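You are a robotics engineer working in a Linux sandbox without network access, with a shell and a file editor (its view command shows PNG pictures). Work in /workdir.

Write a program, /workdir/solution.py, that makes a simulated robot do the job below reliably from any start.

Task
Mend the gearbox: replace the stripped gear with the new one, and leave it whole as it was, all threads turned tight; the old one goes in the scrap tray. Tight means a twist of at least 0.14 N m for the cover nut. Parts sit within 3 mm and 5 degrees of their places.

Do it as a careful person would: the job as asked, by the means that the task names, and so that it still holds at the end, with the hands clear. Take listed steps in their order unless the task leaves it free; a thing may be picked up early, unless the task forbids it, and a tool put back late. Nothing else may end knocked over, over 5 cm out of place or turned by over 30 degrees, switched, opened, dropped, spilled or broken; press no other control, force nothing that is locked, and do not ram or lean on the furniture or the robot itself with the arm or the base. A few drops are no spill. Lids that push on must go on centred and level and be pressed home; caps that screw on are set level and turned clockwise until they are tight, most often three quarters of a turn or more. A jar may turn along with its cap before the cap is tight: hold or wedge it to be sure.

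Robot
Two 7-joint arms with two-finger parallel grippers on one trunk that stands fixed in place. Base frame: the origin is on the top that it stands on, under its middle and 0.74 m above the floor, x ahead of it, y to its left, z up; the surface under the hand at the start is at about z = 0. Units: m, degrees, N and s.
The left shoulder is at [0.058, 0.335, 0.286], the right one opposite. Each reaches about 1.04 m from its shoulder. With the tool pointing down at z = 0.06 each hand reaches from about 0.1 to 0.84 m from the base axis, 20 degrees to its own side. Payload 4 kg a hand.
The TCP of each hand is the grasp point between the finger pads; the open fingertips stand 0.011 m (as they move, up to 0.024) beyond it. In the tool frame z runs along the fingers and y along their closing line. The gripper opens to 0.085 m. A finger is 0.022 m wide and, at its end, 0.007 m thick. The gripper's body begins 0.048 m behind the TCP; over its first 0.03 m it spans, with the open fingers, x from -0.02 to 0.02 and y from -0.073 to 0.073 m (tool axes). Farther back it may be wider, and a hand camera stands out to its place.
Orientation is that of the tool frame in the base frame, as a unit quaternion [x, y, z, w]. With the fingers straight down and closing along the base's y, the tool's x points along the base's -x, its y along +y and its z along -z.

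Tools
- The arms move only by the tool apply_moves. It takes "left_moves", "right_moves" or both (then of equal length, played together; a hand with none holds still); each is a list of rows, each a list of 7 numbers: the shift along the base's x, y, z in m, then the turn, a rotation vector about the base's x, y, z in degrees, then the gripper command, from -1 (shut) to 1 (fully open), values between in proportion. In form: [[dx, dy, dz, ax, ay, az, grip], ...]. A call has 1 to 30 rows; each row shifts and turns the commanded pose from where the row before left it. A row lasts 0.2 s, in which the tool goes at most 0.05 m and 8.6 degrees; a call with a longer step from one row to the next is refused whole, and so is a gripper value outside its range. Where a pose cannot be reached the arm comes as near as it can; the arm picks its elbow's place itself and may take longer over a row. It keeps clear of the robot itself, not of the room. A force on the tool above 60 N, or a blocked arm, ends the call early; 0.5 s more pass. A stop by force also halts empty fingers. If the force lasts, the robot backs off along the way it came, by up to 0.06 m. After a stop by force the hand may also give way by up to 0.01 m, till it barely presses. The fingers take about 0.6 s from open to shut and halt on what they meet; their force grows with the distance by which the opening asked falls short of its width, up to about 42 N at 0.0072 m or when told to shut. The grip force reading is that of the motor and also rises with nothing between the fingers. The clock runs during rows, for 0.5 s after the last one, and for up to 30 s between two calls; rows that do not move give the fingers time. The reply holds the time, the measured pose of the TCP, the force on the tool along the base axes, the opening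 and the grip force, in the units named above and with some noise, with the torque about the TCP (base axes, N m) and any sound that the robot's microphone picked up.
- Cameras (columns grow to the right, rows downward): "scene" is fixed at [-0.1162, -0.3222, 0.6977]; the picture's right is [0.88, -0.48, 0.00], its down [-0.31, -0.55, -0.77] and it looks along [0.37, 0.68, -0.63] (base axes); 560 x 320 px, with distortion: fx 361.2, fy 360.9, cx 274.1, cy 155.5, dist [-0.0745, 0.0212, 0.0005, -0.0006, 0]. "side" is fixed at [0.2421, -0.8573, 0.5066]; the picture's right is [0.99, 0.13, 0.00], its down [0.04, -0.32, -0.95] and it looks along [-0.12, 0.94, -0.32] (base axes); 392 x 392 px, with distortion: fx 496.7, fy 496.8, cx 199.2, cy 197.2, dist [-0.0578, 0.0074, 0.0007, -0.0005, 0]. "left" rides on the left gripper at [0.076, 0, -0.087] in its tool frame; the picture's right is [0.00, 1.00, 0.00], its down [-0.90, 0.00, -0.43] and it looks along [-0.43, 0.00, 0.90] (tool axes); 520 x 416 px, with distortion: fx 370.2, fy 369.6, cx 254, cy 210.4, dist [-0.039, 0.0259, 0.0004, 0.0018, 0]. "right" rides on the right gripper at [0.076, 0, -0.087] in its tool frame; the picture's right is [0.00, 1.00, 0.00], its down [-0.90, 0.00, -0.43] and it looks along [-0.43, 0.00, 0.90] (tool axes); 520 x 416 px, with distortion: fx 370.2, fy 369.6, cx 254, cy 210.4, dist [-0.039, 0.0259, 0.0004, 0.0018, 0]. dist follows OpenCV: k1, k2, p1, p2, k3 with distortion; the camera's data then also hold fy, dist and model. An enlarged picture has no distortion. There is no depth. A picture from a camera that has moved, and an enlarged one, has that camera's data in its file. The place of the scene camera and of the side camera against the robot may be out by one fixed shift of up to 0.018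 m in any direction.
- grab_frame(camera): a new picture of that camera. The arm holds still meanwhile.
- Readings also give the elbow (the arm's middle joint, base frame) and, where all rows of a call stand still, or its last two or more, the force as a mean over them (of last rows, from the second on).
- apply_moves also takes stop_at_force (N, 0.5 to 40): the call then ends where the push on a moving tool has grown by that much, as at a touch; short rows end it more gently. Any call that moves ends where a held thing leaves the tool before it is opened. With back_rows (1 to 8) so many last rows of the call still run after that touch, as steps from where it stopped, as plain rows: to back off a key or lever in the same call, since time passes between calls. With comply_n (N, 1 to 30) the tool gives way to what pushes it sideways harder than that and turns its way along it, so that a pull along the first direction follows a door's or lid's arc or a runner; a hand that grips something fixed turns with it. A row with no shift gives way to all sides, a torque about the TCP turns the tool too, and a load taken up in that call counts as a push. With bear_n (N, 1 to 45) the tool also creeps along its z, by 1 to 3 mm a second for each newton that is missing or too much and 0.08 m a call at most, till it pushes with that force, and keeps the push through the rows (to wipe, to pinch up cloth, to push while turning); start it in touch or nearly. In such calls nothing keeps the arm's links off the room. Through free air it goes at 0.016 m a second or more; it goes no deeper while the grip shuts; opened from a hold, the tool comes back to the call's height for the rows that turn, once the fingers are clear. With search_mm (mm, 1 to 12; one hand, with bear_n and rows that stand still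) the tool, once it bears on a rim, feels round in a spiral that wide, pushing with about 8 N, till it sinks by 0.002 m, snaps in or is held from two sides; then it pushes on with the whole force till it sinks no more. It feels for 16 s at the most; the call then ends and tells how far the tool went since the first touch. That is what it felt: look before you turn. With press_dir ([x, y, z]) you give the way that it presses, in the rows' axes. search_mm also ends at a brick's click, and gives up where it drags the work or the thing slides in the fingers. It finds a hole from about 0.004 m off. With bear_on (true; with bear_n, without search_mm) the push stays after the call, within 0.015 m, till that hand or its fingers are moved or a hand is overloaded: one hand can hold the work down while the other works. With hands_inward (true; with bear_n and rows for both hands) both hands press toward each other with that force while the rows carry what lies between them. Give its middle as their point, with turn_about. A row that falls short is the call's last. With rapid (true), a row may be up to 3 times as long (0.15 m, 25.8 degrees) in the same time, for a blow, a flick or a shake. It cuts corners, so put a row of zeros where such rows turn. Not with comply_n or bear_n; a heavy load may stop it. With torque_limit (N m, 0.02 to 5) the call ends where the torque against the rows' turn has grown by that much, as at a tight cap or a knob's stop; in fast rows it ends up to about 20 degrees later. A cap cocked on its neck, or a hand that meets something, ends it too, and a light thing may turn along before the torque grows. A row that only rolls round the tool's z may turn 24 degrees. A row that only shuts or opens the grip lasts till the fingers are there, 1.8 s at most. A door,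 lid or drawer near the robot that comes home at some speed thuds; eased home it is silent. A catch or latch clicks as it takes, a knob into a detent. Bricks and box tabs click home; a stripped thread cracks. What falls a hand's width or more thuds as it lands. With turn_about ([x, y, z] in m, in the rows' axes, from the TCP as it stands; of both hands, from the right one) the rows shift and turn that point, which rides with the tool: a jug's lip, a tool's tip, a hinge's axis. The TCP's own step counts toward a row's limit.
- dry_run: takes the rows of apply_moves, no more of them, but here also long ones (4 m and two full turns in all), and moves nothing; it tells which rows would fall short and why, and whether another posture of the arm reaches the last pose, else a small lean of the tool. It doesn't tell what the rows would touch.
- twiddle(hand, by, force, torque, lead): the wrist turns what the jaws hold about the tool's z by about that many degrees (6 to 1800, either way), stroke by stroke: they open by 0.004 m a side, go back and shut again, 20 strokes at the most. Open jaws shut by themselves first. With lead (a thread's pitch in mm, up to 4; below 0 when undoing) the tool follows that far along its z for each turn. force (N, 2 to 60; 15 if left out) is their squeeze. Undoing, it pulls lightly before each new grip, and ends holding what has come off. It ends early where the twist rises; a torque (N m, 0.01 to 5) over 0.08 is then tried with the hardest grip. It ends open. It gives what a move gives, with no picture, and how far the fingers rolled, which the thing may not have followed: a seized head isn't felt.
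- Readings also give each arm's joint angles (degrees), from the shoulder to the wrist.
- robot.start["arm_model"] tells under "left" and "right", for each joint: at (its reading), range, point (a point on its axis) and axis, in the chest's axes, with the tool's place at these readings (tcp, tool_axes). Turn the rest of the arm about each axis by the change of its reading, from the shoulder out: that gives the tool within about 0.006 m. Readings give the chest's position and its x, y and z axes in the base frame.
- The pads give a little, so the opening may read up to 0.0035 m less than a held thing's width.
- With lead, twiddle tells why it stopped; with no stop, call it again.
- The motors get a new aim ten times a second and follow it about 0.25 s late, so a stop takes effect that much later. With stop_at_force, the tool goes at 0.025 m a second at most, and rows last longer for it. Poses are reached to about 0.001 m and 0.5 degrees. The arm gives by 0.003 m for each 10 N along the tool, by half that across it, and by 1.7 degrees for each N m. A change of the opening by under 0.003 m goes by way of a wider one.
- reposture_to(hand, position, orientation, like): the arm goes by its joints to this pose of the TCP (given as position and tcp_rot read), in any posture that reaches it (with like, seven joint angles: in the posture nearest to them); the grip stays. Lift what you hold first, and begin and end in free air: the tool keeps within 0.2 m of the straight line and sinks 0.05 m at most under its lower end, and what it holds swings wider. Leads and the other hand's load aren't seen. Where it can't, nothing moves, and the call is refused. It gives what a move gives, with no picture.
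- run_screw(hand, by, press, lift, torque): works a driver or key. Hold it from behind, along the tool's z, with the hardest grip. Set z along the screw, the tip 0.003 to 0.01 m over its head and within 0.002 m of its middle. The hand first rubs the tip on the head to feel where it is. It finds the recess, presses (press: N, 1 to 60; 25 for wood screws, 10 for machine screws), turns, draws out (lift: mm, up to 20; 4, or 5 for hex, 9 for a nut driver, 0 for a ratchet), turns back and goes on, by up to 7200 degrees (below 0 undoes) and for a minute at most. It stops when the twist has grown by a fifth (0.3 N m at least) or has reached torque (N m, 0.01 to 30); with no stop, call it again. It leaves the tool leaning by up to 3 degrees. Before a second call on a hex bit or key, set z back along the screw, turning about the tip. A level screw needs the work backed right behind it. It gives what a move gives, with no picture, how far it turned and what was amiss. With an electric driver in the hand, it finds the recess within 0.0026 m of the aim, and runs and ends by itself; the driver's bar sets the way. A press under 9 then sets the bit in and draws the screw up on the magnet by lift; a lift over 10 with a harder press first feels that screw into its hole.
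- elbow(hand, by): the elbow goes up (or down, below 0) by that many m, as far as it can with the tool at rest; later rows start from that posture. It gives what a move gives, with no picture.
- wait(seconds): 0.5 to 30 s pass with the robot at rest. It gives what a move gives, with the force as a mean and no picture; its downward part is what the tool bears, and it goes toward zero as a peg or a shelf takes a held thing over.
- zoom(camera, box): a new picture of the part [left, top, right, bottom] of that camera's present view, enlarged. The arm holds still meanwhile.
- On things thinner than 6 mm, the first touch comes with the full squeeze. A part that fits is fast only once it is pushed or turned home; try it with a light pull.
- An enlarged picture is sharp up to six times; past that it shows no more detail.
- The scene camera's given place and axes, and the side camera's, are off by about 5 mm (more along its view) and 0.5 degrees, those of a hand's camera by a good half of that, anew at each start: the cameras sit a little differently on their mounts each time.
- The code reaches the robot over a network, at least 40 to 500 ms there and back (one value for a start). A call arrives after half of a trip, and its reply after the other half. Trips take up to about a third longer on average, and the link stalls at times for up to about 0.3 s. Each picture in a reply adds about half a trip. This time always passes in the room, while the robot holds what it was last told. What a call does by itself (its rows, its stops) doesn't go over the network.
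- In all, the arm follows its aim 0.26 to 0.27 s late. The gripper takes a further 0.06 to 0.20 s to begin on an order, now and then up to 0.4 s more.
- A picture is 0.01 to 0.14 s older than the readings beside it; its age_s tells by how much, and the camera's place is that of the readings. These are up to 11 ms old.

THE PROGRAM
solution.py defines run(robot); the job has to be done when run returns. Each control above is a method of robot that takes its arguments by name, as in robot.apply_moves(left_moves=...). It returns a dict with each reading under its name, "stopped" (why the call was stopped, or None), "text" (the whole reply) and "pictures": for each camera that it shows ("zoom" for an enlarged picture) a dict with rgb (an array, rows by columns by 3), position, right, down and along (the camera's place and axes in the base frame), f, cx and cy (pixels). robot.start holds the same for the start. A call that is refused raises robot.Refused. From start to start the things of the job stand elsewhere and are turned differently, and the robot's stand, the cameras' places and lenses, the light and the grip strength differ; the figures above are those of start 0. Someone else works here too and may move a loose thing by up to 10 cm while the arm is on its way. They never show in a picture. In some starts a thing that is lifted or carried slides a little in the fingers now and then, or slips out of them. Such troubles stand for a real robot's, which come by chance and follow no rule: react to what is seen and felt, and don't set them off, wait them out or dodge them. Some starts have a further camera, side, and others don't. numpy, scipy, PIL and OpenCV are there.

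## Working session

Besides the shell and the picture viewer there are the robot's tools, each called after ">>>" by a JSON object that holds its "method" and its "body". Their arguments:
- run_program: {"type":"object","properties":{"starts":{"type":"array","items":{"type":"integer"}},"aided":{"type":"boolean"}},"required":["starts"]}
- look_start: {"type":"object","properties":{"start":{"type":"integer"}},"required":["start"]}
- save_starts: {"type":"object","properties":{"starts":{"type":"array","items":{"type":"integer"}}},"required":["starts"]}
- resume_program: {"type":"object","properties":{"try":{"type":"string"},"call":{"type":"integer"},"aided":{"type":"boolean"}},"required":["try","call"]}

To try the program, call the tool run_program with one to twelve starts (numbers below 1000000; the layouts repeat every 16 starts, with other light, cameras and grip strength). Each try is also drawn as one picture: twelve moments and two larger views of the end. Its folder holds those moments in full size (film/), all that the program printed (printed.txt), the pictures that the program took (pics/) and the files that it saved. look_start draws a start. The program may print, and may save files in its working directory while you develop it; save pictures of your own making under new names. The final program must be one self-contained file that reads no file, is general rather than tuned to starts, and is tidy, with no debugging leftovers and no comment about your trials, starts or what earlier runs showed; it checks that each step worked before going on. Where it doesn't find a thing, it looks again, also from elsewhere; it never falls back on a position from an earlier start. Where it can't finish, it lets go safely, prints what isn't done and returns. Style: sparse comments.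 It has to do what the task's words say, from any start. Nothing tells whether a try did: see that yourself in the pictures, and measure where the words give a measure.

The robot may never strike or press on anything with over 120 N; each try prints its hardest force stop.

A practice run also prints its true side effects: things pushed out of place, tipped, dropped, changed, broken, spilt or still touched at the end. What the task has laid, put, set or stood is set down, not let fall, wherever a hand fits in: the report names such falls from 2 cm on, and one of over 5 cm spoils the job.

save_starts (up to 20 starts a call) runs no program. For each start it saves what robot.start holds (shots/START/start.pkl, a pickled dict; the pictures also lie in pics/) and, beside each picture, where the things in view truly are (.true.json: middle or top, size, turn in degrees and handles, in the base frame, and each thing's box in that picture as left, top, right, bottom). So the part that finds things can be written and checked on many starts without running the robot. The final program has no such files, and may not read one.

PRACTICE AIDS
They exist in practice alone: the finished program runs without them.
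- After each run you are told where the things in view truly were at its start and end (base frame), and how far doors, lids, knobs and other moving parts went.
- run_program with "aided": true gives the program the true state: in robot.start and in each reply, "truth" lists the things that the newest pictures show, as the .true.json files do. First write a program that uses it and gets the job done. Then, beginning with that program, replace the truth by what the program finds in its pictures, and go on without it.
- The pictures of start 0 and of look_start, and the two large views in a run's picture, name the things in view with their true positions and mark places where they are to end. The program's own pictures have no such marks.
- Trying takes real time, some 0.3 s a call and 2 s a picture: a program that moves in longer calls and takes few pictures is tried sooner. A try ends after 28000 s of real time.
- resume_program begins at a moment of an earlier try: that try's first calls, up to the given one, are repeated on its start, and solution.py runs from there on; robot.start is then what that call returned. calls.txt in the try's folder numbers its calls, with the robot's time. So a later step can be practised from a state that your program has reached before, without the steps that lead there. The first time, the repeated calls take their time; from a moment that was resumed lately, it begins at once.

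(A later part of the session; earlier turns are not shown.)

```bash
cd /workdir && cat src/a_base.py src/b_view.py
```

```text
"""Mends the gearbox with the right arm, guided by the camera on its hand."""
import math
from contextlib import suppress
from copy import copy
from dataclasses import dataclass, replace
from functools import cached_property
from itertools import islice, product

import cv2
import numpy as np
from scipy.spatial import ConvexHull
from scipy.spatial.transform import Rotation

UP = np.array([0.0, 0.0, 1.0])
RISE = np.array([0.0, 0.0, 1.0, 0.0, 0.0, 0.0])
DOWN = np.diag([-1.0, 1.0, -1.0])


class Trouble(Exception):
    """A step has failed and may be tried again."""


class NoWay(Trouble):
    """The hand cannot get where it is wanted."""


class Stuck(Exception):
    """The job cannot go on."""


# Geometry

def turn(vector):
    return Rotation.from_rotvec(vector, degrees=True).as_matrix()


def attitude(yaw, lean=0.0, roll=0.0):
    """The tool's axes. A positive lean raises the camera's side; roll tips the closing line."""
    return turn([0, 0, yaw]) @ DOWN @ turn([roll, 0, 0]) @ turn([0, lean, 0])


def wrap(angle, period=360.0):
    return (angle + period / 2) % period - period / 2


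def bearing(y, x):
    return math.degrees(math.atan2(y, x))


def distance(a, b):
    return float(np.linalg.norm(np.subtract(a, b)))


class Frame:
    def __init__(self, p=(0, 0, 0), R=None):
        self.p = np.array(p, float)
        self.R = np.eye(3) if R is None else np.array(R, float)

    @classmethod
    def upright(cls, p, heading=0.0):
        return cls(p, turn([0, 0, heading]))

    @classmethod
    def of_hand(cls, pose):
        return cls(pose[:3], attitude(*pose[3:]))

    @classmethod
    def of_camera(cls, picture):
        return cls(picture["position"], np.array([picture[axis] for axis in ("right", "down", "along")]).T)

    def __call__(self, points):
        return np.asarray(points, float) @ self.R.T + self.p

    def __mul__(self, other):
        return Frame(self(other.p), self.R @ other.R)

    def inverse(self):
        return Frame(-self.p @ self.R, self.R.T)

    def nudged(self, step, axes):
        """Shifted (m) along the given axes and turned (radians) about them."""
        return Frame(self.p + axes @ step[:3], Rotation.from_rotvec(axes @ step[3:]).as_matrix() @ self.R)

    @property
    def heading(self):
        return bearing(-self.R[0, 1], self.R[1, 1])

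    @property
    def tilt(self):
        return math.degrees(math.acos(np.clip(self.R[2, 2], -1, 1)))


def block(x, y, z, step=0.005):
    axes = [np.linspace(a, b, math.ceil(abs(b - a) / step) + 1) for a, b in (x, y, z)]
    return np.stack(np.meshgrid(*axes), -1).reshape(-1, 3)


def ring(radius, z, count=24):
    a = np.arange(count) * 2 * np.pi / count
    return np.stack([radius * np.cos(a), radius * np.sin(a), np.full(count, z)], 1)


def disc(radius):
    return cv2.getStructuringElement(cv2.MORPH_ELLIPSE, (2 * radius + 1,) * 2)


# Models of the things and of the hand

@dataclass(frozen=True, eq=False)
class Solid:
    """A convex piece of a thing, in one colour."""
    colour: str
    corners: np.ndarray


@dataclass(frozen=True)
class Hold:
    """A way to grip a part."""
    width: float
    opening: float
    contact: float  # height on the part
    depth: float  # of the fingertips beyond that
    span: tuple  # the heights between which the pads can bear
    leeway: float = 0.0  # and how far along the part's length, either way


@dataclass(frozen=True, eq=False)
class Part:
    name: str
    shape: tuple
    holds: tuple = ()
    seat: tuple = (0, 0, 0)  # in the gearbox's axes
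    entry: float = 0.0  # how far it is guided into its seat
    rests: tuple = (0,)  # tilts at which it lies still

    @cached_property
    def corners(self):
        return np.vstack([solid.corners for solid in self.shape])

    @cached_property
    def bodies(self):
        """The solids, without the flat marks on their faces."""
        return [solid for solid in self.shape if np.ptp(solid.corners[:, 2]) > 0]

    @cached_property
    def middle(self):
        return (self.corners.min(0) + self.corners.max(0)) / 2

    @cached_property
    def level(self):
        """The height of the first solid, by which the thing is sought."""
        return float(self.shape[0].corners[:, 2].mean())

    @cached_property
    def radius(self):
        return float(np.linalg.norm(self.corners - self.middle, axis=1).max())

    @cached_property
    def points(self):
        main = self.shape[0].corners
        inner = block(*zip(0.75 * main.min(0)[:2], 0.75 * main.max(0)[:2]), (main[:, 2].min(),) * 2, 0.009)
        return np.vstack([self.corners[::2], inner])


def lathe(colour, *profile, at=(0, 0)):
    """A round solid from (radius, height) pairs in mm."""
    return Solid(colour, np.vstack([ring(r, z) + [*at, 0] for r, z in profile]) / 1000)


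def slab(colour, length, width, corner, *heights):
    """A plate with round corners, in mm."""
    arc = ring(corner, 0, 16) @ turn([0, 0, 11.25])
    outline = arc + np.sign(arc) * [length / 2 - corner, width / 2 - corner, 0]
    return Solid(colour, np.vstack([outline + z * UP for z in heights]) / 1000)


def gear(name, colour, radius):
    shape = (lathe(colour, (radius, 13), (radius, 17.5)), lathe(colour, (5.9, 17.5), (5.9, 47), (4.9, 48)),
             lathe(colour, (4.9, 48)), lathe("steel", (2.5, 0), (2.5, 13)))
    holds = (Hold(0.012, 0.022, 0.039, 0.009, (0.019, 0.047)), Hold(radius / 500, 0.045, 0.0153, 0.007, (0.013, 0.0175)))
    return Part(name, shape, holds, (0.007, 0, 0.022), 0.012, (0, 37, 112))


OLD_GEAR = gear("stripped gear", "brown", 17.7)
NEW_GEAR = gear("new gear", "white", 18.3)
SPINDLE = Part("spindle",
               (lathe("blue", (5, 42), (5, 57.3), (3.5, 59)), lathe("blue", (3.5, 59)), lathe("white", (5, 22), (5, 42)),
                lathe("dark", (13.8, 17), (13.8, 22)), lathe("white", (6.7, 7), (6.7, 17)), lathe("steel", (2, 0), (2, 7))),
               (Hold(0.01, 0.021, 0.048, 0.011, (0.023, 0.057)), Hold(0.0276, 0.036, 0.0195, 0.007, (0.017, 0.022))),
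               (-0.017, 0, 0.027), 0.007, (0, 104))
COVER = Part("cover",
             (slab("grey", 96, 54.4, 12, 2, 6.8), slab("grey", 94.3, 52.7, 11.5, 8),
              *(lathe("hole", (r, 7.3), at=(x, 0)) for x, r in ((-17, 5.5), (7, 6.5), (38, 3.3)))),
             (Hold(0.054, 0.066, 0.0045, 0.0035, (0.0045, 0.0045), 0.036),), (0, 0, 0.054), 0.018)
NUT = Part("nut",
           (lathe("brass", (9.7, 3.7), (9.7, 14)), lathe("brass", (9.6, 14)), lathe("brass", (7.8, 0), (7.8, 3.7)),
            lathe("hole", (3.3, 13.8)), lathe("hole", (3.3, 0.2))),
           (Hold(0.02, 0.028, 0.008, 0.006, (0.004, 0.014)),), (0.038, 0, 0.062), 0.003, (0, 90, 180))
TRAY = Part("scrap tray", (slab("red", 100, 85, 10, 3, 25),))
GEARBOX = Part("gearbox", tuple(Solid(solid.colour, solid.corners + part.seat)
                                for part in (SPINDLE, NUT, COVER) for solid in part.shape[:2]))
TRAY_SIZE, TRAY_HOLLOW, TRAY_FLOOR, TRAY_RIM = (0.1, 0.085), (0.084, 0.069), 0.004, 0.025
BASE_SIZE, HOUSING_SIZE, HOUSING_RIM = (0.137, 0.062), (0.094, 0.052), 0.054
STUD_TOP, PITCH, TIGHT, MOST_TWIST = 0.071, 0.001, 0.14, 0.35
NUT_OFFSET = 0.002  # from the middle of the pads; it keeps the wrist off the left arm's column
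HAND_CAMERA = (0.0763, 0.0, -0.0864)
AHEAD = 0.48  # the arm stays short of the wall behind the bench
LEAST_BEND = 0.08  # a straighter wrist flips over and swings the elbow about


def tip_reach(width):
    return float(np.interp(width, [0.02, 0.03, 0.04, 0.054, 0.07, 0.085],
                           [0.0243, 0.0237, 0.0224, 0.0201, 0.0164, 0.0112]))


def hand_points(width):
    tip, half = tip_reach(width), width / 2
    side = np.vstack([block((-0.011, 0.011), (half, half + 0.007), (tip - 0.006, tip), 0.006),
                      block((-0.011, 0.011), (half, half + 0.014), (tip - 0.035, tip - 0.011), 0.012),
                      block((-0.02, 0.02), (half, half + 0.03), (tip - 0.055, tip - 0.042), 0.014),
                      block((-0.02, 0.02), (0.0, 0.064 + 0.1 * width), (-0.08, -0.05), 0.016)])
    camera = [block((0.03, 0.1), (-0.025, 0.025), (-0.12, -0.08), 0.025),
              block((0.03, 0.085), (-0.048, 0.048), (-0.17, -0.14), 0.03)]
    wrist = [ring(0.047, -z, 16) for z in np.arange(0.08, 0.37, 0.04)]
    return np.vstack([side, side * [1, -1, 1]] + camera + wrist)


def finger_pieces(width):
    tip, half = tip_reach(width), width / 2
    boxes = (((-0.011, 0.011), (half - 0.001, half + 0.009), (tip - 0.04, tip + 0.0005)),
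             ((-0.012, 0.012), (half + 0.003, half + 0.018), (tip - 0.05, tip - 0.01)),
             ((-0.021, 0.021), (half + 0.004, half + 0.04), (tip - 0.065, tip - 0.04)))
    pieces = [block(*box, 1.0) for box in boxes]
    return pieces + [piece * [1, -1, 1] for piece in pieces]


class Terrain:
    """Heights of all that stands on the bench."""
    CELL, LOW, SHAPE = 0.002, np.array([-0.16, -0.3]), (330, 480)
    XY = LOW + CELL * np.stack(np.indices(SHAPE), -1)
    TALLEST = 0.27

    def __init__(self, bare):
        """Where the bench has not been seen, something is taken to rise steeply, and to go on rising towards the back."""
        _, labels, patches, _ = cv2.connectedComponentsWithStats(np.uint8(bare))
        unknown = cv2.morphologyEx(np.uint8(~bare | (patches[labels, cv2.CC_STAT_AREA] < 1500)), cv2.MORPH_OPEN, disc(2))
        depth = np.minimum(cv2.distanceTransform(unknown, cv2.DIST_L2, 5), 500)
        back = self.SHAPE[0] - 40
        behind = np.arange(self.SHAPE[0])[:, None] - back + np.argmin(unknown[back::-1], 0)
        behind = cv2.dilate(np.float32(behind * unknown), np.ones((1, 11), np.uint8))
        self.height = np.float32(np.minimum(0.016 * unknown + 2 * self.CELL * np.maximum(depth, behind), self.TALLEST))
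        self.grown = {}

    @classmethod
    def inside(cls, frame, size):
        return (np.abs((cls.XY - frame.p[:2]) @ turn([0, 0, frame.heading])[:2, :2]) <= np.array(size) / 2).all(-1)

    @classmethod
    def within(cls, centre, radius):
        return np.linalg.norm(cls.XY - centre[:2], axis=-1) <= radius

    def add(self, cells, top):
        self.height[cells] = np.maximum(self.height[cells], top)
        self.grown = {}

    def add_solid(self, corners):
        cells = ((self.XY >= corners[:, :2].min(0)) & (self.XY <= corners[:, :2].max(0))).all(-1)
        planes = ConvexHull(np.vstack([corners, corners * [1, 1, 0] - UP])).equations
        beyond = self.XY[cells] @ planes[:, :2].T + planes[:, 3]
        roof = planes[:, 2] > 0.01
        walls = np.abs(planes[:, 2]) <= 0.01
        self.add(cells, (-beyond[:, roof] / planes[roof, 2]).min(1) * (beyond[:, walls] <= 0).all(1))

    def under(self, points, margin):
        """The height of all that stands within the margin of each point."""
        radius = round(margin / self.CELL)
        if radius not in self.grown:
            self.grown[radius] = cv2.dilate(self.height, disc(radius))
        index = np.clip(np.rint((points[..., :2] - self.LOW) / self.CELL).astype(int), 0, np.array(self.SHAPE) - 1)
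        return self.grown[radius][index[..., 0], index[..., 1]]

    def gap(self, points, margin):
        return (points[..., 2] - self.under(points, margin)).min(-1)


# Motion

class Arm:
    """The right arm. A pose is x, y, z, yaw, lean and roll; the yaw counts on past half a turn."""

    def __init__(self, robot):
        self.robot, self.reply, self.command = robot, robot.start, 1.0
        self.left_model = robot.start["arm_model"]["left"]
        self.left_base = np.array(self.left_model["point"][0][:2])
        model = robot.start["arm_model"]["right"]
        shoulder, elbow, wrist = np.array(model["point"])[[1, 3, 5]]
        self.shoulder, self.wrist = shoulder + robot.start["chest position"], -distance(wrist, model["tcp"]) * UP
        self.upper_arm, self.forearm = distance(shoulder, elbow), distance(elbow, wrist)

    @property
    def frame(self):
        return Frame(self.reply["right_position"], Rotation.from_quat(self.reply["right_tcp_rot"]).as_matrix())

    @property
    def pose(self):
        return self.pose_of(self.frame)

    @property
    def width(self):
        return self.reply["right_grip_width"]

    @property
    def time(self):
        return self.reply["time_s"]

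    @property
    def stopped(self):
        return bool(self.reply["stopped"])

    def pose_of(self, frame):
        wrist, R = self.reply["right_joint angles"][6] - 100.0, frame.R
        return np.r_[frame.p, wrist + wrap(frame.heading - wrist), bearing(R[2, 0], -R[2, 2]),
                     bearing(-R[2, 1], math.hypot(R[0, 1], R[1, 1]))]

    def row(self, shift=(0, 0, 0), twist=0.0):
        return [*shift, 0, 0, twist, self.command]

    def stroke(self, angle, rise, step=12):
        """Rows that turn the hand about the nut between its pads."""
        shares = np.linspace(0, 1, max(1, math.ceil(abs(angle) / step)) + 1)
        path = [turn([0, 0, angle * share]) @ self.frame.R[:, 0] * NUT_OFFSET + rise * share * UP for share in shares]
        return [self.row(shift, angle * shares[1]) for shift in np.diff(path, axis=0)]

    def play(self, rows, **options):
        """Plays the rows; false if a stop or the arm's reach cut them short."""
        rows = np.array(rows, float).tolist()
        for k in range(0, len(rows), 30):
            self.reply = self.robot.apply_moves(right_moves=rows[k:k + 30], **options)
            if self.stopped or "out of reach" in self.reply["text"]:
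                return False
        return True

    def wait(self, seconds):
        self.reply = self.robot.wait(seconds=seconds)

    def set_opening(self, width):
        self.command = float(np.clip(width / 0.0425 - 1, -1, 1))

    def grip(self, width):
        before = self.command
        self.set_opening(width)
        if self.command != before:
            self.play([self.row()])

    def rows_through(self, poses, step, angle=8.0):
        rows, last = [], self.pose
        for pose in poses:
            change = np.asarray(pose, float) - last
            if rows and np.abs(change).max() < 1e-6:
                continue
            turning = math.hypot(change[3], change[4]) + abs(change[5])
            n = max(1, math.ceil(max(np.linalg.norm(change[:3]) / step, turning / angle)))
            turns = [attitude(*(last + change * k / n)[3:]) for k in range(n + 1)]
            rows += [[*(change[:3] / n), *Rotation.from_matrix(b @ a.T).as_rotvec(degrees=True), self.command]
                     for a, b in zip(turns, turns[1:])]
            last = last + change
        return rows

    def follow(self, poses, step=0.03, **options):
        return self.play(self.rows_through(poses, step), **options)

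    def travel(self, poses, step):
        """Follows the poses through free air. The elbow tends to drift towards the wall, and is lifted again."""
        rows = self.rows_through(poses, step)
        while rows:
            before = self.reply["right_elbow"][0]
            count = max(2, int((AHEAD - 0.05 - before) / 0.02))
< truncated lines 378-412 >
...t_base) ** 2).sum(-1).min(-1) > 0.046 ** 2))

    def reaches(self, poses):
        if not all(self.may_reach(pose) for pose in poses[1:]):
            return False
        for coarse in (1, 1.5, 2, 3, 5, 10):
            rows = np.array(self.rows_through(poses, 0.03 * coarse, 8.0 * coarse), float).tolist()
            if len(rows) <= 30:
                break
        try:
            return "fall short" not in self.robot.dry_run(right_moves=rows)["text"]
        except self.robot.Refused:
            return False

    def reposture(self, hand, tool, joints):
        try:
            self.reply = self.robot.reposture_to(hand=hand, position=tool.p.tolist(), like=joints,
                                                 orientation=Rotation.from_matrix(tool.R).as_quat().tolist())
        except self.robot.Refused:
            return False
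        return True

    def left_turns(self, target):
        """The steps in which the left arm turns till it points away from the target."""
        away, hand = self.left_base - target[:2], self.reply["left_position"][:2] - self.left_base
        now, goal = bearing(hand[1], hand[0]), np.clip(bearing(away[1], away[0]) % 360, 85, 170)
        change = wrap(goal - now)
        return goal - np.linspace(change, 0, math.ceil(abs(change) / 45) + 1)[1:] if abs(change) > 12 else []

    def left_away(self, target):
        model = self.left_model
        for angle in self.left_turns(target):
            joints = [-float(angle), 15, 0, 80, 0, 85, -90]
            tool = Frame(self.reply["chest position"])
            for at, point, axis, value in zip(model["at"], model["point"], model["axis"], joints):
                Q = turn(np.array(axis) / np.linalg.norm(axis) * (value - at))
                tool = tool * Frame(point - Q @ point, Q)
            if not self.reposture("left", tool * Frame(model["tcp"], np.array(model["tool_axes"]).T), joints):
                return


# Pictures

def ramp(value, low, high):
    return np.clip((value - low) / (high - low), 0, 1)


BENCH_TINT = np.array([-0.125, 0.0, -0.135])
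COLOURS = {
    "bench": lambda r, b, light: ramp(-r - b, 0.06, 0.16) * ramp(b - r, 0.3, 0.15) * ramp(r - b, 0.45, 0.3),
    "blue": lambda r, b, light: ramp(b - r, 0.15, 0.5) * ramp(b, 0.1, 0.3),
    "brass": lambda r, b, light: ramp(-b, 0.25, 0.65) * ramp(r, -0.08, 0.02) * ramp(r, 0.65, 0.45),
    "brown": lambda r, b, light: ramp(r - b, 0.25, 0.55) * ramp(r, 0.0, 0.12) * ramp(r + b, 0.55, 0.25),
    "red": lambda r, b, light: ramp(r + b, 0.4, 0.7) * ramp(r, 0.5, 0.8),
    "white": lambda r, b, light: ramp(light, 0.1, 0.7) * ramp(np.hypot(r, b), 0.3, 0.15),
    "grey": lambda r, b, light: ramp(light, -0.3, 0.1) * ramp(r + b, -0.16, -0.04) * ramp(np.hypot(r, b), 0.3, 0.15),
    "dark": lambda r, b, light: ramp(light, 0.1, -0.3) * ramp(r + b, -0.16, -0.04) * ramp(np.hypot(r, b), 0.3, 0.15),
}


def log_colours(rgb, blur):
    return np.log(cv2.GaussianBlur(rgb.astype(np.float32), (0, 0), blur) + 6)


def bench_colour(pictures):
    pixels = np.vstack([log_colours(picture["rgb"], 2)[::4, ::4].reshape(-1, 3) for picture in pictures])
    pixels = pixels[pixels[:, 1] > 3.6]
    green = 2 * pixels[:, 1] - pixels[:, 0] - pixels[:, 2]
    pixels = pixels[green > np.percentile(green, 70)]
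    return np.median(pixels - pixels[:, 1:2], 0) + np.median(pixels[:, 1])


class View:
    """One picture of the hand's camera, with its colours referred to the bench's."""

    def __init__(self, picture, hiding, bench, mount, shift):
        rgb, self.f, self.time = picture["rgb"], picture["f"], picture["time"]
        self.centre = np.array([picture["cx"], picture["cy"]])
        if picture.get("dist") is not None:
            lens = np.array([[self.f, 0, self.centre[0]], [0, picture["fy"], self.centre[1]], [0, 0, 1]])
            plain = lens.copy()
            plain[1, 1] = self.f
            rgb = cv2.undistort(rgb, lens, np.array(picture["dist"]), None, plain)
        self.size, self.mount = np.array(rgb.shape[1::-1]), mount
        self.given = Frame(-shift) * Frame.of_camera(picture)
        self.log = log_colours(rgb, 1.0) - (bench - BENCH_TINT).astype(np.float32)
        self.maps = {}
        self.clear = np.zeros(rgb.shape[:2], np.uint8)
        self.clear[3:-3, 3:-3] = 1
        for corners in hiding:
            outline = np.clip(self.project(corners), -3000, 3000).astype(np.int32)
            cv2.fillConvexPoly(self.clear, cv2.convexHull(outline), 0)

    @property
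    def camera(self):
        return self.given.nudged(self.mount, self.given.R)

    def over(self, ground):
        """The same view, with all that stands on that ground blanked out."""
        camera, view = self.camera, copy(self)
        rays = np.dstack([(np.indices(self.size).T - self.centre) / self.f, np.ones(self.clear.shape)]) @ camera.R.T
        rays /= np.minimum(rays[..., 2:], -0.05)
        view.maps, view.clear = {}, self.clear.copy()
        for z in (0.005, 0.02, 0.035, 0.05):
            view.clear &= ground.under(camera.p + (z - camera.p[2]) * rays, 0) < z
        return view

    def project(self, points, camera=None):
        local = (camera or self.camera).inverse()(points)
        return local[..., :2] / np.maximum(local[..., 2:], 0.005) * self.f + self.centre

    def pick(self, image, pixels):
        index = np.clip(np.rint(pixels), 0, self.size - 1).astype(int)
        return image[index[..., 1], index[..., 0]]

    def blend(self, image, pixels):
        return cv2.remap(image, pixels.astype(np.float32), None, cv2.INTER_LINEAR, borderMode=cv2.BORDER_REPLICATE)

    def likeness(self, colour):
        if colour not in self.maps:
            log = cv2.GaussianBlur(self.log, (0, 0), 1.5) if colour == "bench" else self.log
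            light = log[..., 1]
            self.maps[colour] = COLOURS[colour](log[..., 0] - light, log[..., 2] - light, light).astype(np.float32)
        return self.maps[colour]

    def evidence(self, colour, size):
        """How much more a pixel has the colour than its surroundings have."""
        if (colour, size) not in self.maps:
            like = self.likeness(colour) * self.clear
            scale = self.f / self.camera.p[2]
            window = (int(3 * size * scale) | 1,) * 2
            around = cv2.blur(like, window) / (cv2.blur(np.float32(self.clear), window) + 1e-3)
            self.maps[colour, size] = (cv2.GaussianBlur(like, (0, 0), 0.0015 * scale) - 0.8 * around) * self.clear
        return self.maps[colour, size]

    def outline(self, shape, frame, spacing=0.0012):
        """Points on the visible outlines of a shape, in its own axes, with their normals in the picture."""
        eye = frame.inverse()(self.camera.p)[2]
        order = sorted(shape, key=lambda s: max(s.corners[:, 2].min() - eye, eye - s.corners[:, 2].max())
                       - 0.002 * (s.colour == "hole") + 1e-4 * np.ptp(s.corners[:, 2]))
        flat = [self.project(frame(solid.corners)) for solid in order]
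        hulls = [cv2.convexHull(pixels.astype(np.float32), returnPoints=False)[:, 0] for pixels in flat]
        scale = self.f / np.linalg.norm(self.camera.p - frame.p)
        sides = []
        for pixels, hull in zip(flat, hulls):
            side = pixels[np.roll(hull, -1)] - pixels[hull]
            length = np.linalg.norm(side, axis=1) + 1e-9
            sides.append((length, side[:, ::-1] * [1, -1] / length[:, None]))
        found = []
        for k, (solid, hull, (length, normals)) in enumerate(zip(order, hulls, sides)):
            ends = np.r_[0, np.cumsum(length)]
            along = np.arange(0, ends[-1], spacing * scale)
            side = np.searchsorted(ends, along, "right") - 1
            share = ((along - ends[side]) / length[side])[:, None]
            points = solid.corners[hull[side]] * (1 - share) + solid.corners[np.roll(hull, -1)[side]] * share
            pixels = self.project(frame(points))
            seen = self.pick(self.clear, pixels) > 0
            for j in range(k):
                seen &= ((pixels[:, None] - flat[j][hulls[j]]) * sides[j][1]).sum(-1).max(1) > 0.0004 * scale
            found.append((solid.colour, points[seen], normals[side][seen]))
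        return [piece for piece in found if len(piece[1])]

    def edges(self, shape, frame, offsets):
        """Outline points, their normals in pixels per metre, and how edge-like the picture is at offsets along these."""
        found = []
        for colour, points, normals in self.outline(shape, frame):
            world = frame(points)
            normals = normals * (self.f / self.camera.inverse()(world)[:, 2:])
            line = self.project(world)[:, None] + normals[:, None] * offsets[:, None]
            gap = normals[:, None] * max(0.0003, offsets[1] - offsets[0])
            taps = [line + side * normals[:, None, ::-1] * [1, -1] for side in (-0.001, 0, 0.001)]
            step = sum(self.blend(self.log, tap - gap) - self.blend(self.log, tap + gap) for tap in taps) / 3
            contrast = np.abs(step.mean(-1)) + 2 * np.ptp(step, axis=-1)
            window = np.ones((1, 2 * min(15, math.ceil(0.0012 / (offsets[1] - offsets[0]))) + 1), np.uint8)
            strength = contrast / (cv2.dilate(contrast, window) + 0.15)
            if colour == "hole":
                strength *= np.where(step.mean(-1) < 0, 0.9, 0.5)
            elif colour == "steel":
                strength *= 0.8
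            else:
                like = self.likeness(colour)
                fall = sum(self.blend(like, tap - 3 * gap) - self.blend(like, tap + 3 * gap) for tap in taps) / 3
                strength *= 0.6 + 0.4 * np.clip(1.5 * fall, -1, 1)
            found.append((points, normals, strength * self.pick(self.clear, line)))
        return [np.vstack(column) for column in zip(*found)]


def align(shape, frame, views, slack, reaches, mount_slack=None, axes=np.eye(3)):
    """Fits a shape's outlines to the pictures. Slack: how far each of its six coordinates may be expected to move."""
    slack = np.r_[slack, np.zeros(6) if mount_slack is None else mount_slack]
    free, total, nudge = np.flatnonzero(slack), np.zeros(12), np.eye(6) * 1e-5
    for reach in reaches:
        offsets = np.linspace(-reach, reach, 31)
        slopes, strengths = [], []
        for view in views:
            found = view.edges(shape, frame, offsets)
            if not found:
                continue
            points, normals, strength = found
            start = view.project(frame(points))
            moved = [view.project(frame.nudged(nudge[k], axes)(points)) if k < 6 else
                     view.project(frame(points), view.camera.nudged(nudge[k - 6], view.given.R)) for k in free]
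            slopes.append(((np.array(moved) - start) * normals).sum(-1).T / (normals ** 2).sum(1, keepdims=True) / 1e-5)
            strengths.append(strength)
        if not slopes:
            return frame, 0.0
        slope, strength, step = np.vstack(slopes), np.vstack(strengths) ** 2, np.zeros(len(free))
        for blur in reach * np.geomspace(0.45, 0.15, 10):
            weights = strength * np.exp(-0.5 * ((offsets - (slope @ step)[:, None]) / blur) ** 2)
            mass = weights.sum(1)
            aim = weights @ offsets / (mass + 1e-9)
            trust = mass / (mass + 0.2) / (3 * blur) ** 2
            stiffness = slope.T @ (slope * trust[:, None]) + np.diag(slack[free] ** -2)
            step = np.linalg.solve(stiffness, slope.T @ (trust * aim) - total[free] / slack[free] ** 2)
        change = np.zeros(12)
        change[free] = step
        total += change
        frame = frame.nudged(change[:6], axes)
        views[0].mount += change[6:]
    near = np.abs(offsets - (slope @ step)[:, None]) < 0.0005
    return frame, float(np.sqrt((strength * near).max(1)).mean())


def body_points(shape):
    """Points spread through the coloured solids, by colour."""
    random, found = np.random.default_rng(0), []
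    for solid in shape:
        if solid.colour in COLOURS and np.ptp(solid.corners[:, 2]) > 0:
            middle = solid.corners.mean(0)
            corners = solid.corners[random.permutation(len(solid.corners))[:20]]
            found.append((solid.colour, middle + (corners - middle) * random.uniform(0.55, 0.92, (20, 1))))
    return found


def colour_match(views, colour, size, points):
    """Mean evidence for a colour at the points, over the views that show them."""
    total, count = 0.0, 0.6
    for view in views:
        pixels = view.project(points)
        total, count = total + view.pick(view.evidence(colour, size), pixels), count + view.pick(view.clear, pixels)
    return total / count


def poses_by_colour(shape, views, spots, count, rests):
    """Likely poses of a shape that covers one of the spots, at one of the given tilts or, if there are none, at any."""
    random, groups, free = np.random.default_rng(0), body_points(shape), not rests
    anchor = shape[0].corners.mean(0)
    corners = np.vstack([solid.corners for solid in shape]) - anchor
    coloured = np.vstack([points for colour, points in groups if colour == shape[0].colour]) - anchor
    size = round(float(np.ptp(corners, axis=0).max()) / 2, 3)
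    probes = np.vstack([ring(0.3 * np.ptp(shape[0].corners[:, 1]), 0, 6), np.zeros(3)])
    planes = [turn([0, 0, 0])] + [turn([0, 0, heading]) @ turn([0, 90, 0]) for heading in (0, 45, 90, 135) if rests != (0,)]
    value = np.max([colour_match(views, shape[0].colour, size, spots[:, None] + probes @ R.T).mean(1) for R in planes], 0)
    for _ in range(count):
        spot = spots[value.argmax()]
        if value.max() < 0.08:
            return
        value[np.linalg.norm(spots - spot, axis=1) < 0.012 + size / 2] = 0
        if free:
            turns = Rotation.from_quat(random.normal(size=(2000, 4)))
        else:
            turns = Rotation.from_euler("yz", np.c_[random.choice(rests, 2000), random.uniform(0, 360, 2000)], degrees=True)
        at = spot - turns.apply(random.choice(coloured, 2000)) + random.normal(0, 0.15 * size, (2000, 3))
        if not free:
            at[:, 2] = spot[2] + corners[:, 2].min() - (turns.as_matrix()[:, 2] @ corners.T).min(1)
        for spread in np.geomspace(1, 0.1, 8):
            R = turns.as_matrix().transpose(0, 2, 1)
            clouds = [(points - anchor) @ R + at[:, None] for _, points in groups]
            score = np.mean([colour_match(views, colour, size, cloud).mean(1) for (colour, _), cloud in zip(groups, clouds)], 0)
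            score += 30 * np.minimum(0, np.min([cloud[..., 2].min(1) for cloud in clouds], 0))
            best = np.argsort(-score)[:40]
            frame = Frame(at[best[0]], R[best[0]].T) * Frame(-anchor)
            parents, fresh = np.tile(best, 12), spread * (np.arange(480) >= 40)[:, None]
            at = at[parents] + fresh * random.normal(0, 0.005, (480, 3)) * [1, 1, free]
            turns = Rotation.from_rotvec(fresh * random.normal(0, 0.3, (480, 3)) * [free, free, 1]) * turns[parents]
        yield frame, float(score[best[0]])
```

```bash
cd /workdir && cat src/c_sight.py
```

```text
class Sight:
    """What the hand's camera can tell. Scores run from 0 to 1."""
    COARSE, FINE = (0.008, 0.005, 0.003), (0.007, 0.004, 0.002, 0.0012)
    PINNED = (0.0003, 0.0003, 0, 0.07, 0.07, 0)

    def __init__(self, robot, arm):
        self.robot, self.arm = robot, arm
        self.mount, self.shift, self.bench = np.zeros(6), np.zeros(3), None
        self.lens = robot.start["pictures"]["right"]
        self.eye = arm.frame.inverse() * Frame.of_camera(self.lens)

    def snap(self, point=None, half=0.0, load=()):
        """A picture, enlarged round the point if one is given, with the hand's place and what hides the view."""
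        hand = self.arm.frame
        hiding = [hand(piece) for piece in (*finger_pieces(self.arm.width), *load)]
        if point is not None:
            local, size = (hand * self.eye).inverse()(point), np.array(self.lens["rgb"].shape[1::-1])
            scale = self.lens["f"] / max(local[2], 0.05)
            extent = np.minimum(half * scale * np.array([1.25, 1.0]), size / 2)
            centre = np.clip(local[:2] * scale + [self.lens["cx"], self.lens["cy"]], extent, size - extent)
            box = [int(value) for value in np.r_[centre - extent, centre + extent]]
            picture = self.robot.zoom(camera="right", box=box)["pictures"]["zoom"]
        else:
            picture = self.robot.grab_frame(camera="right")["pictures"]["right"]
        return {**picture, "time": self.arm.time - picture["age_s"]}, hand, hiding

    def views(self, shots):
        if self.bench is None and shots:
            self.bench = bench_colour([picture for picture, _, _ in shots])
            self.shift = np.mean([picture["position"] - hand(HAND_CAMERA) for picture, hand, _ in shots], 0)
        return [View(picture, hiding, self.bench, self.mount, self.shift) for picture, _, hiding in shots]

    def close_up(self, part, frame, margin, load=()):
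        return self.views([self.snap(frame(part.middle), part.radius + margin, load)])

    @staticmethod
    def bare_bench(views):
        cells = np.dstack([Terrain.XY, np.zeros(Terrain.SHAPE)])
        bare = np.zeros(Terrain.SHAPE, bool)
        for view in views:
            seen = view.pick(view.likeness("bench") * view.clear, view.project(cells)) > 0.5
            bare |= cv2.morphologyEx(np.uint8(seen), cv2.MORPH_OPEN, disc(2)) > 0
        return bare

    @staticmethod
    def search(part, views, spots, count, rests, reaches=FINE):
        """Where the thing may be, best first, as (frame, score of its outline, score of its colours)."""
        slack = [0.01, 0.01, 0, 0, 0, 0.1] if rests else [0.01, 0.01, 0.01, 0.3, 0.3, 0.3]
        flips = {COVER: ([0, 0, 180], [180, 0, 0], [0, 180, 0]), NUT: ([180, 0, 0],)}.get(part, ())
        anchor, found = Frame(part.shape[0].corners.mean(0)), []
        for frame, colour in poses_by_colour(part.shape, views, spots, count, rests) if views else ():
            starts = [frame] + [frame * anchor * Frame(R=turn(flip)) * anchor.inverse() for flip in flips if not rests or flip[2]]
            fits = [align(part.shape, start, views, slack, reaches) for start in starts if part is not COVER or start.tilt <= 90]
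            fits = [(frame, score * (frame(part.corners)[:, 2].min() > -0.008)) for frame, score in fits]
            found.append((*max(fits, key=lambda fit: fit[1]), colour))
        return sorted(found, key=lambda item: -item[1] * item[2])

    @staticmethod
    def resting(part, views, near, floor):
        """The best fit among the ways in which the part could lie on a floor; these get the benefit of the doubt."""
        middle, fits = part.middle, {}
        first = near.heading if part is COVER else bearing(near.R[1, 2], near.R[0, 2])
        for rest in part.rests:
            for heading in range(0, 360, 45 if rest % 180 else 180 if part is COVER else 360):
                R = turn([0, 0, first + heading]) @ turn([0, rest, 0])
                start = Frame([*(near(middle) - R @ middle)[:2], floor - (part.corners @ R[2]).min(initial=0)], R)
                frame, score = align(part.shape, start, views, [0.01, 0.01, 0.0007, 0.01, 0.01, 0.3], Sight.FINE)
                fits[rest, heading] = Frame((start(middle) - frame(middle)) * UP) * frame, score
        best = max(fits, key=lambda key: fits[key][1])
        frame, score = fits[best]
        # The nut on its head differs only by the faint edge of its collar.
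        if part is NUT and best == (0, 0) and fits[180, 0][1] > score - 0.14:
            return fits[180, 0][0], score + 0.08
        return frame, score + 0.03

    def lying(self, part, view, ground, spots):
        """The place and score of a thing that rests on the open bench, from one view."""
        guesses = sorted(poses_by_colour(part.shape, [view.over(ground)], spots, 3, part.rests), key=lambda guess: -guess[1])
        frames = [frame for frame, colour in guesses if colour > 0.2]
        others = [frame for frame in frames if distance(frame(part.middle), frames[0](part.middle)) > 0.03]
        fits = [(None, 0.0)]
        for frame in frames[:1] + others[:1]:
            if fits[-1][1] < 0.4:
                fits.append(self.resting(part, [view], frame, 0.0))
        return max(fits, key=lambda fit: fit[1])

    def look(self, part, guess, pinned=False, load=()):
        """The place of a thing close to where it is expected, or None. A pinned one can only lean."""
        broad = part in (COVER, TRAY)
        views = self.close_up(part, guess, 0.025 if broad else 0.015, load)
        if pinned:
            slack, enough = np.array(self.PINNED), 0.2
        elif min(abs(guess.tilt - rest) for rest in part.rests) > 4:
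            slack, enough = np.array([0.005, 0.005, 0.001, 0.02, 0.02, 0.1]), 0.33
        else:
            lying = 20 < guess.tilt < 160
            slack, enough = np.array([0.005, 0.005, 0, 0, 0, 0.1 * (broad or lying)]), 0.36 if lying else 0.42
        fits = [align(part.shape, guess, views, slack, self.FINE)]
        if broad and guess.tilt < 1 and abs(guess.p[2]) < 0.003:
            spots = guess(part.level * UP) + block((-0.04, 0.04), (-0.04, 0.04), (0, 0), 0.004)
            fits += [(frame, score - 0.04) for frame, score, _ in self.search(part, views, spots, 1, (0,))]
        for x, y, _ in ring(1.0, 0, 6):
            if max(score for _, score in fits) < 0.5:
                start = guess.nudged(slack * [x, y, 0, x, y, 0], np.eye(3))
                fits.append(align(part.shape, start, views, slack, self.FINE))
        frame, score = max(fits, key=lambda fit: fit[1])
        if part is COVER and score < enough:
            # It may rest askew on something low.
            (frame, score), enough = align(part.shape, frame, views, [0.005] * 3 + [0.1] * 3, self.FINE), 0.5
        note('look', part.name, '%.2f' % score, ERR(part, frame))
        return frame if score > enough else None

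    def held(self, part, grasp, lifted):
        """The part's place in the hand, or None. Only once it is lifted can it have slid down."""
        hand = self.arm.frame
        guess, axes = hand * grasp, attitude(hand.heading)
        views = self.close_up(part, guess, 0.008)
        slack = np.array([0.0003, 0.0002, 0.005, 0, 0.02, 0] if lifted else [0.001, 0.0002, 0.0002, 0, 0.01, 0])
        slack[5] = 0.01 * (part is COVER)
        frame, score = guess, -1.0
        for slide in (0, 0.004, 0.008, 0.012, -0.004) if lifted else (0,):
            other, other_score = align(part.shape, Frame(-slide * UP) * guess, views, slack, self.FINE[1:], axes=axes)
            if other_score > score + 0.04:
                frame, score = other, other_score
        if (guess.p - frame.p)[2] < 0.0015:
            frame = Frame((guess.p - frame.p) * UP) * frame
        note('held', part.name, '%.2f' % score, ERR(part, frame), 'change', np.round(1000 * axes.T @ (frame.p - guess.p), 1))
        return hand.inverse() * frame if score > 0.33 else None

    def watch(self, part, frame, ground, load):
        """Waits till a thing has stopped rolling; gives its place, and its velocity if it still creeps along."""
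        for _ in range(10):
            views = []
            for pause in (0.5, 1.5):
                self.arm.wait(pause)
                views += self.close_up(part, frame, 0.06, load)
            spots = frame(part.middle) * [1, 1, 0] + block((-0.07, 0.07), (-0.07, 0.07), (part.level,) * 2, 0.004)
            seen, score = self.lying(part, views[1], ground, spots)
            note('watch', '%.2f' % score, seen and ERR(part, seen))
            if score < 0.33:
                break
            slack = [0.01, 0.01, 0, 0, 0, 0.02]
            (before, then), (after, now) = (align(part.shape, seen, [view], slack, self.FINE) for view in views)
            velocity = (after(part.middle) - before(part.middle)) / (views[1].time - views[0].time)
            note('velocity', 1000 * velocity, '%.2f %.2f' % (then, now))
            if then > 0.85 * now:
                return (seen, velocity) if np.linalg.norm(velocity) > 0.0005 else (frame, None)
            frame = seen
        return frame, None
```

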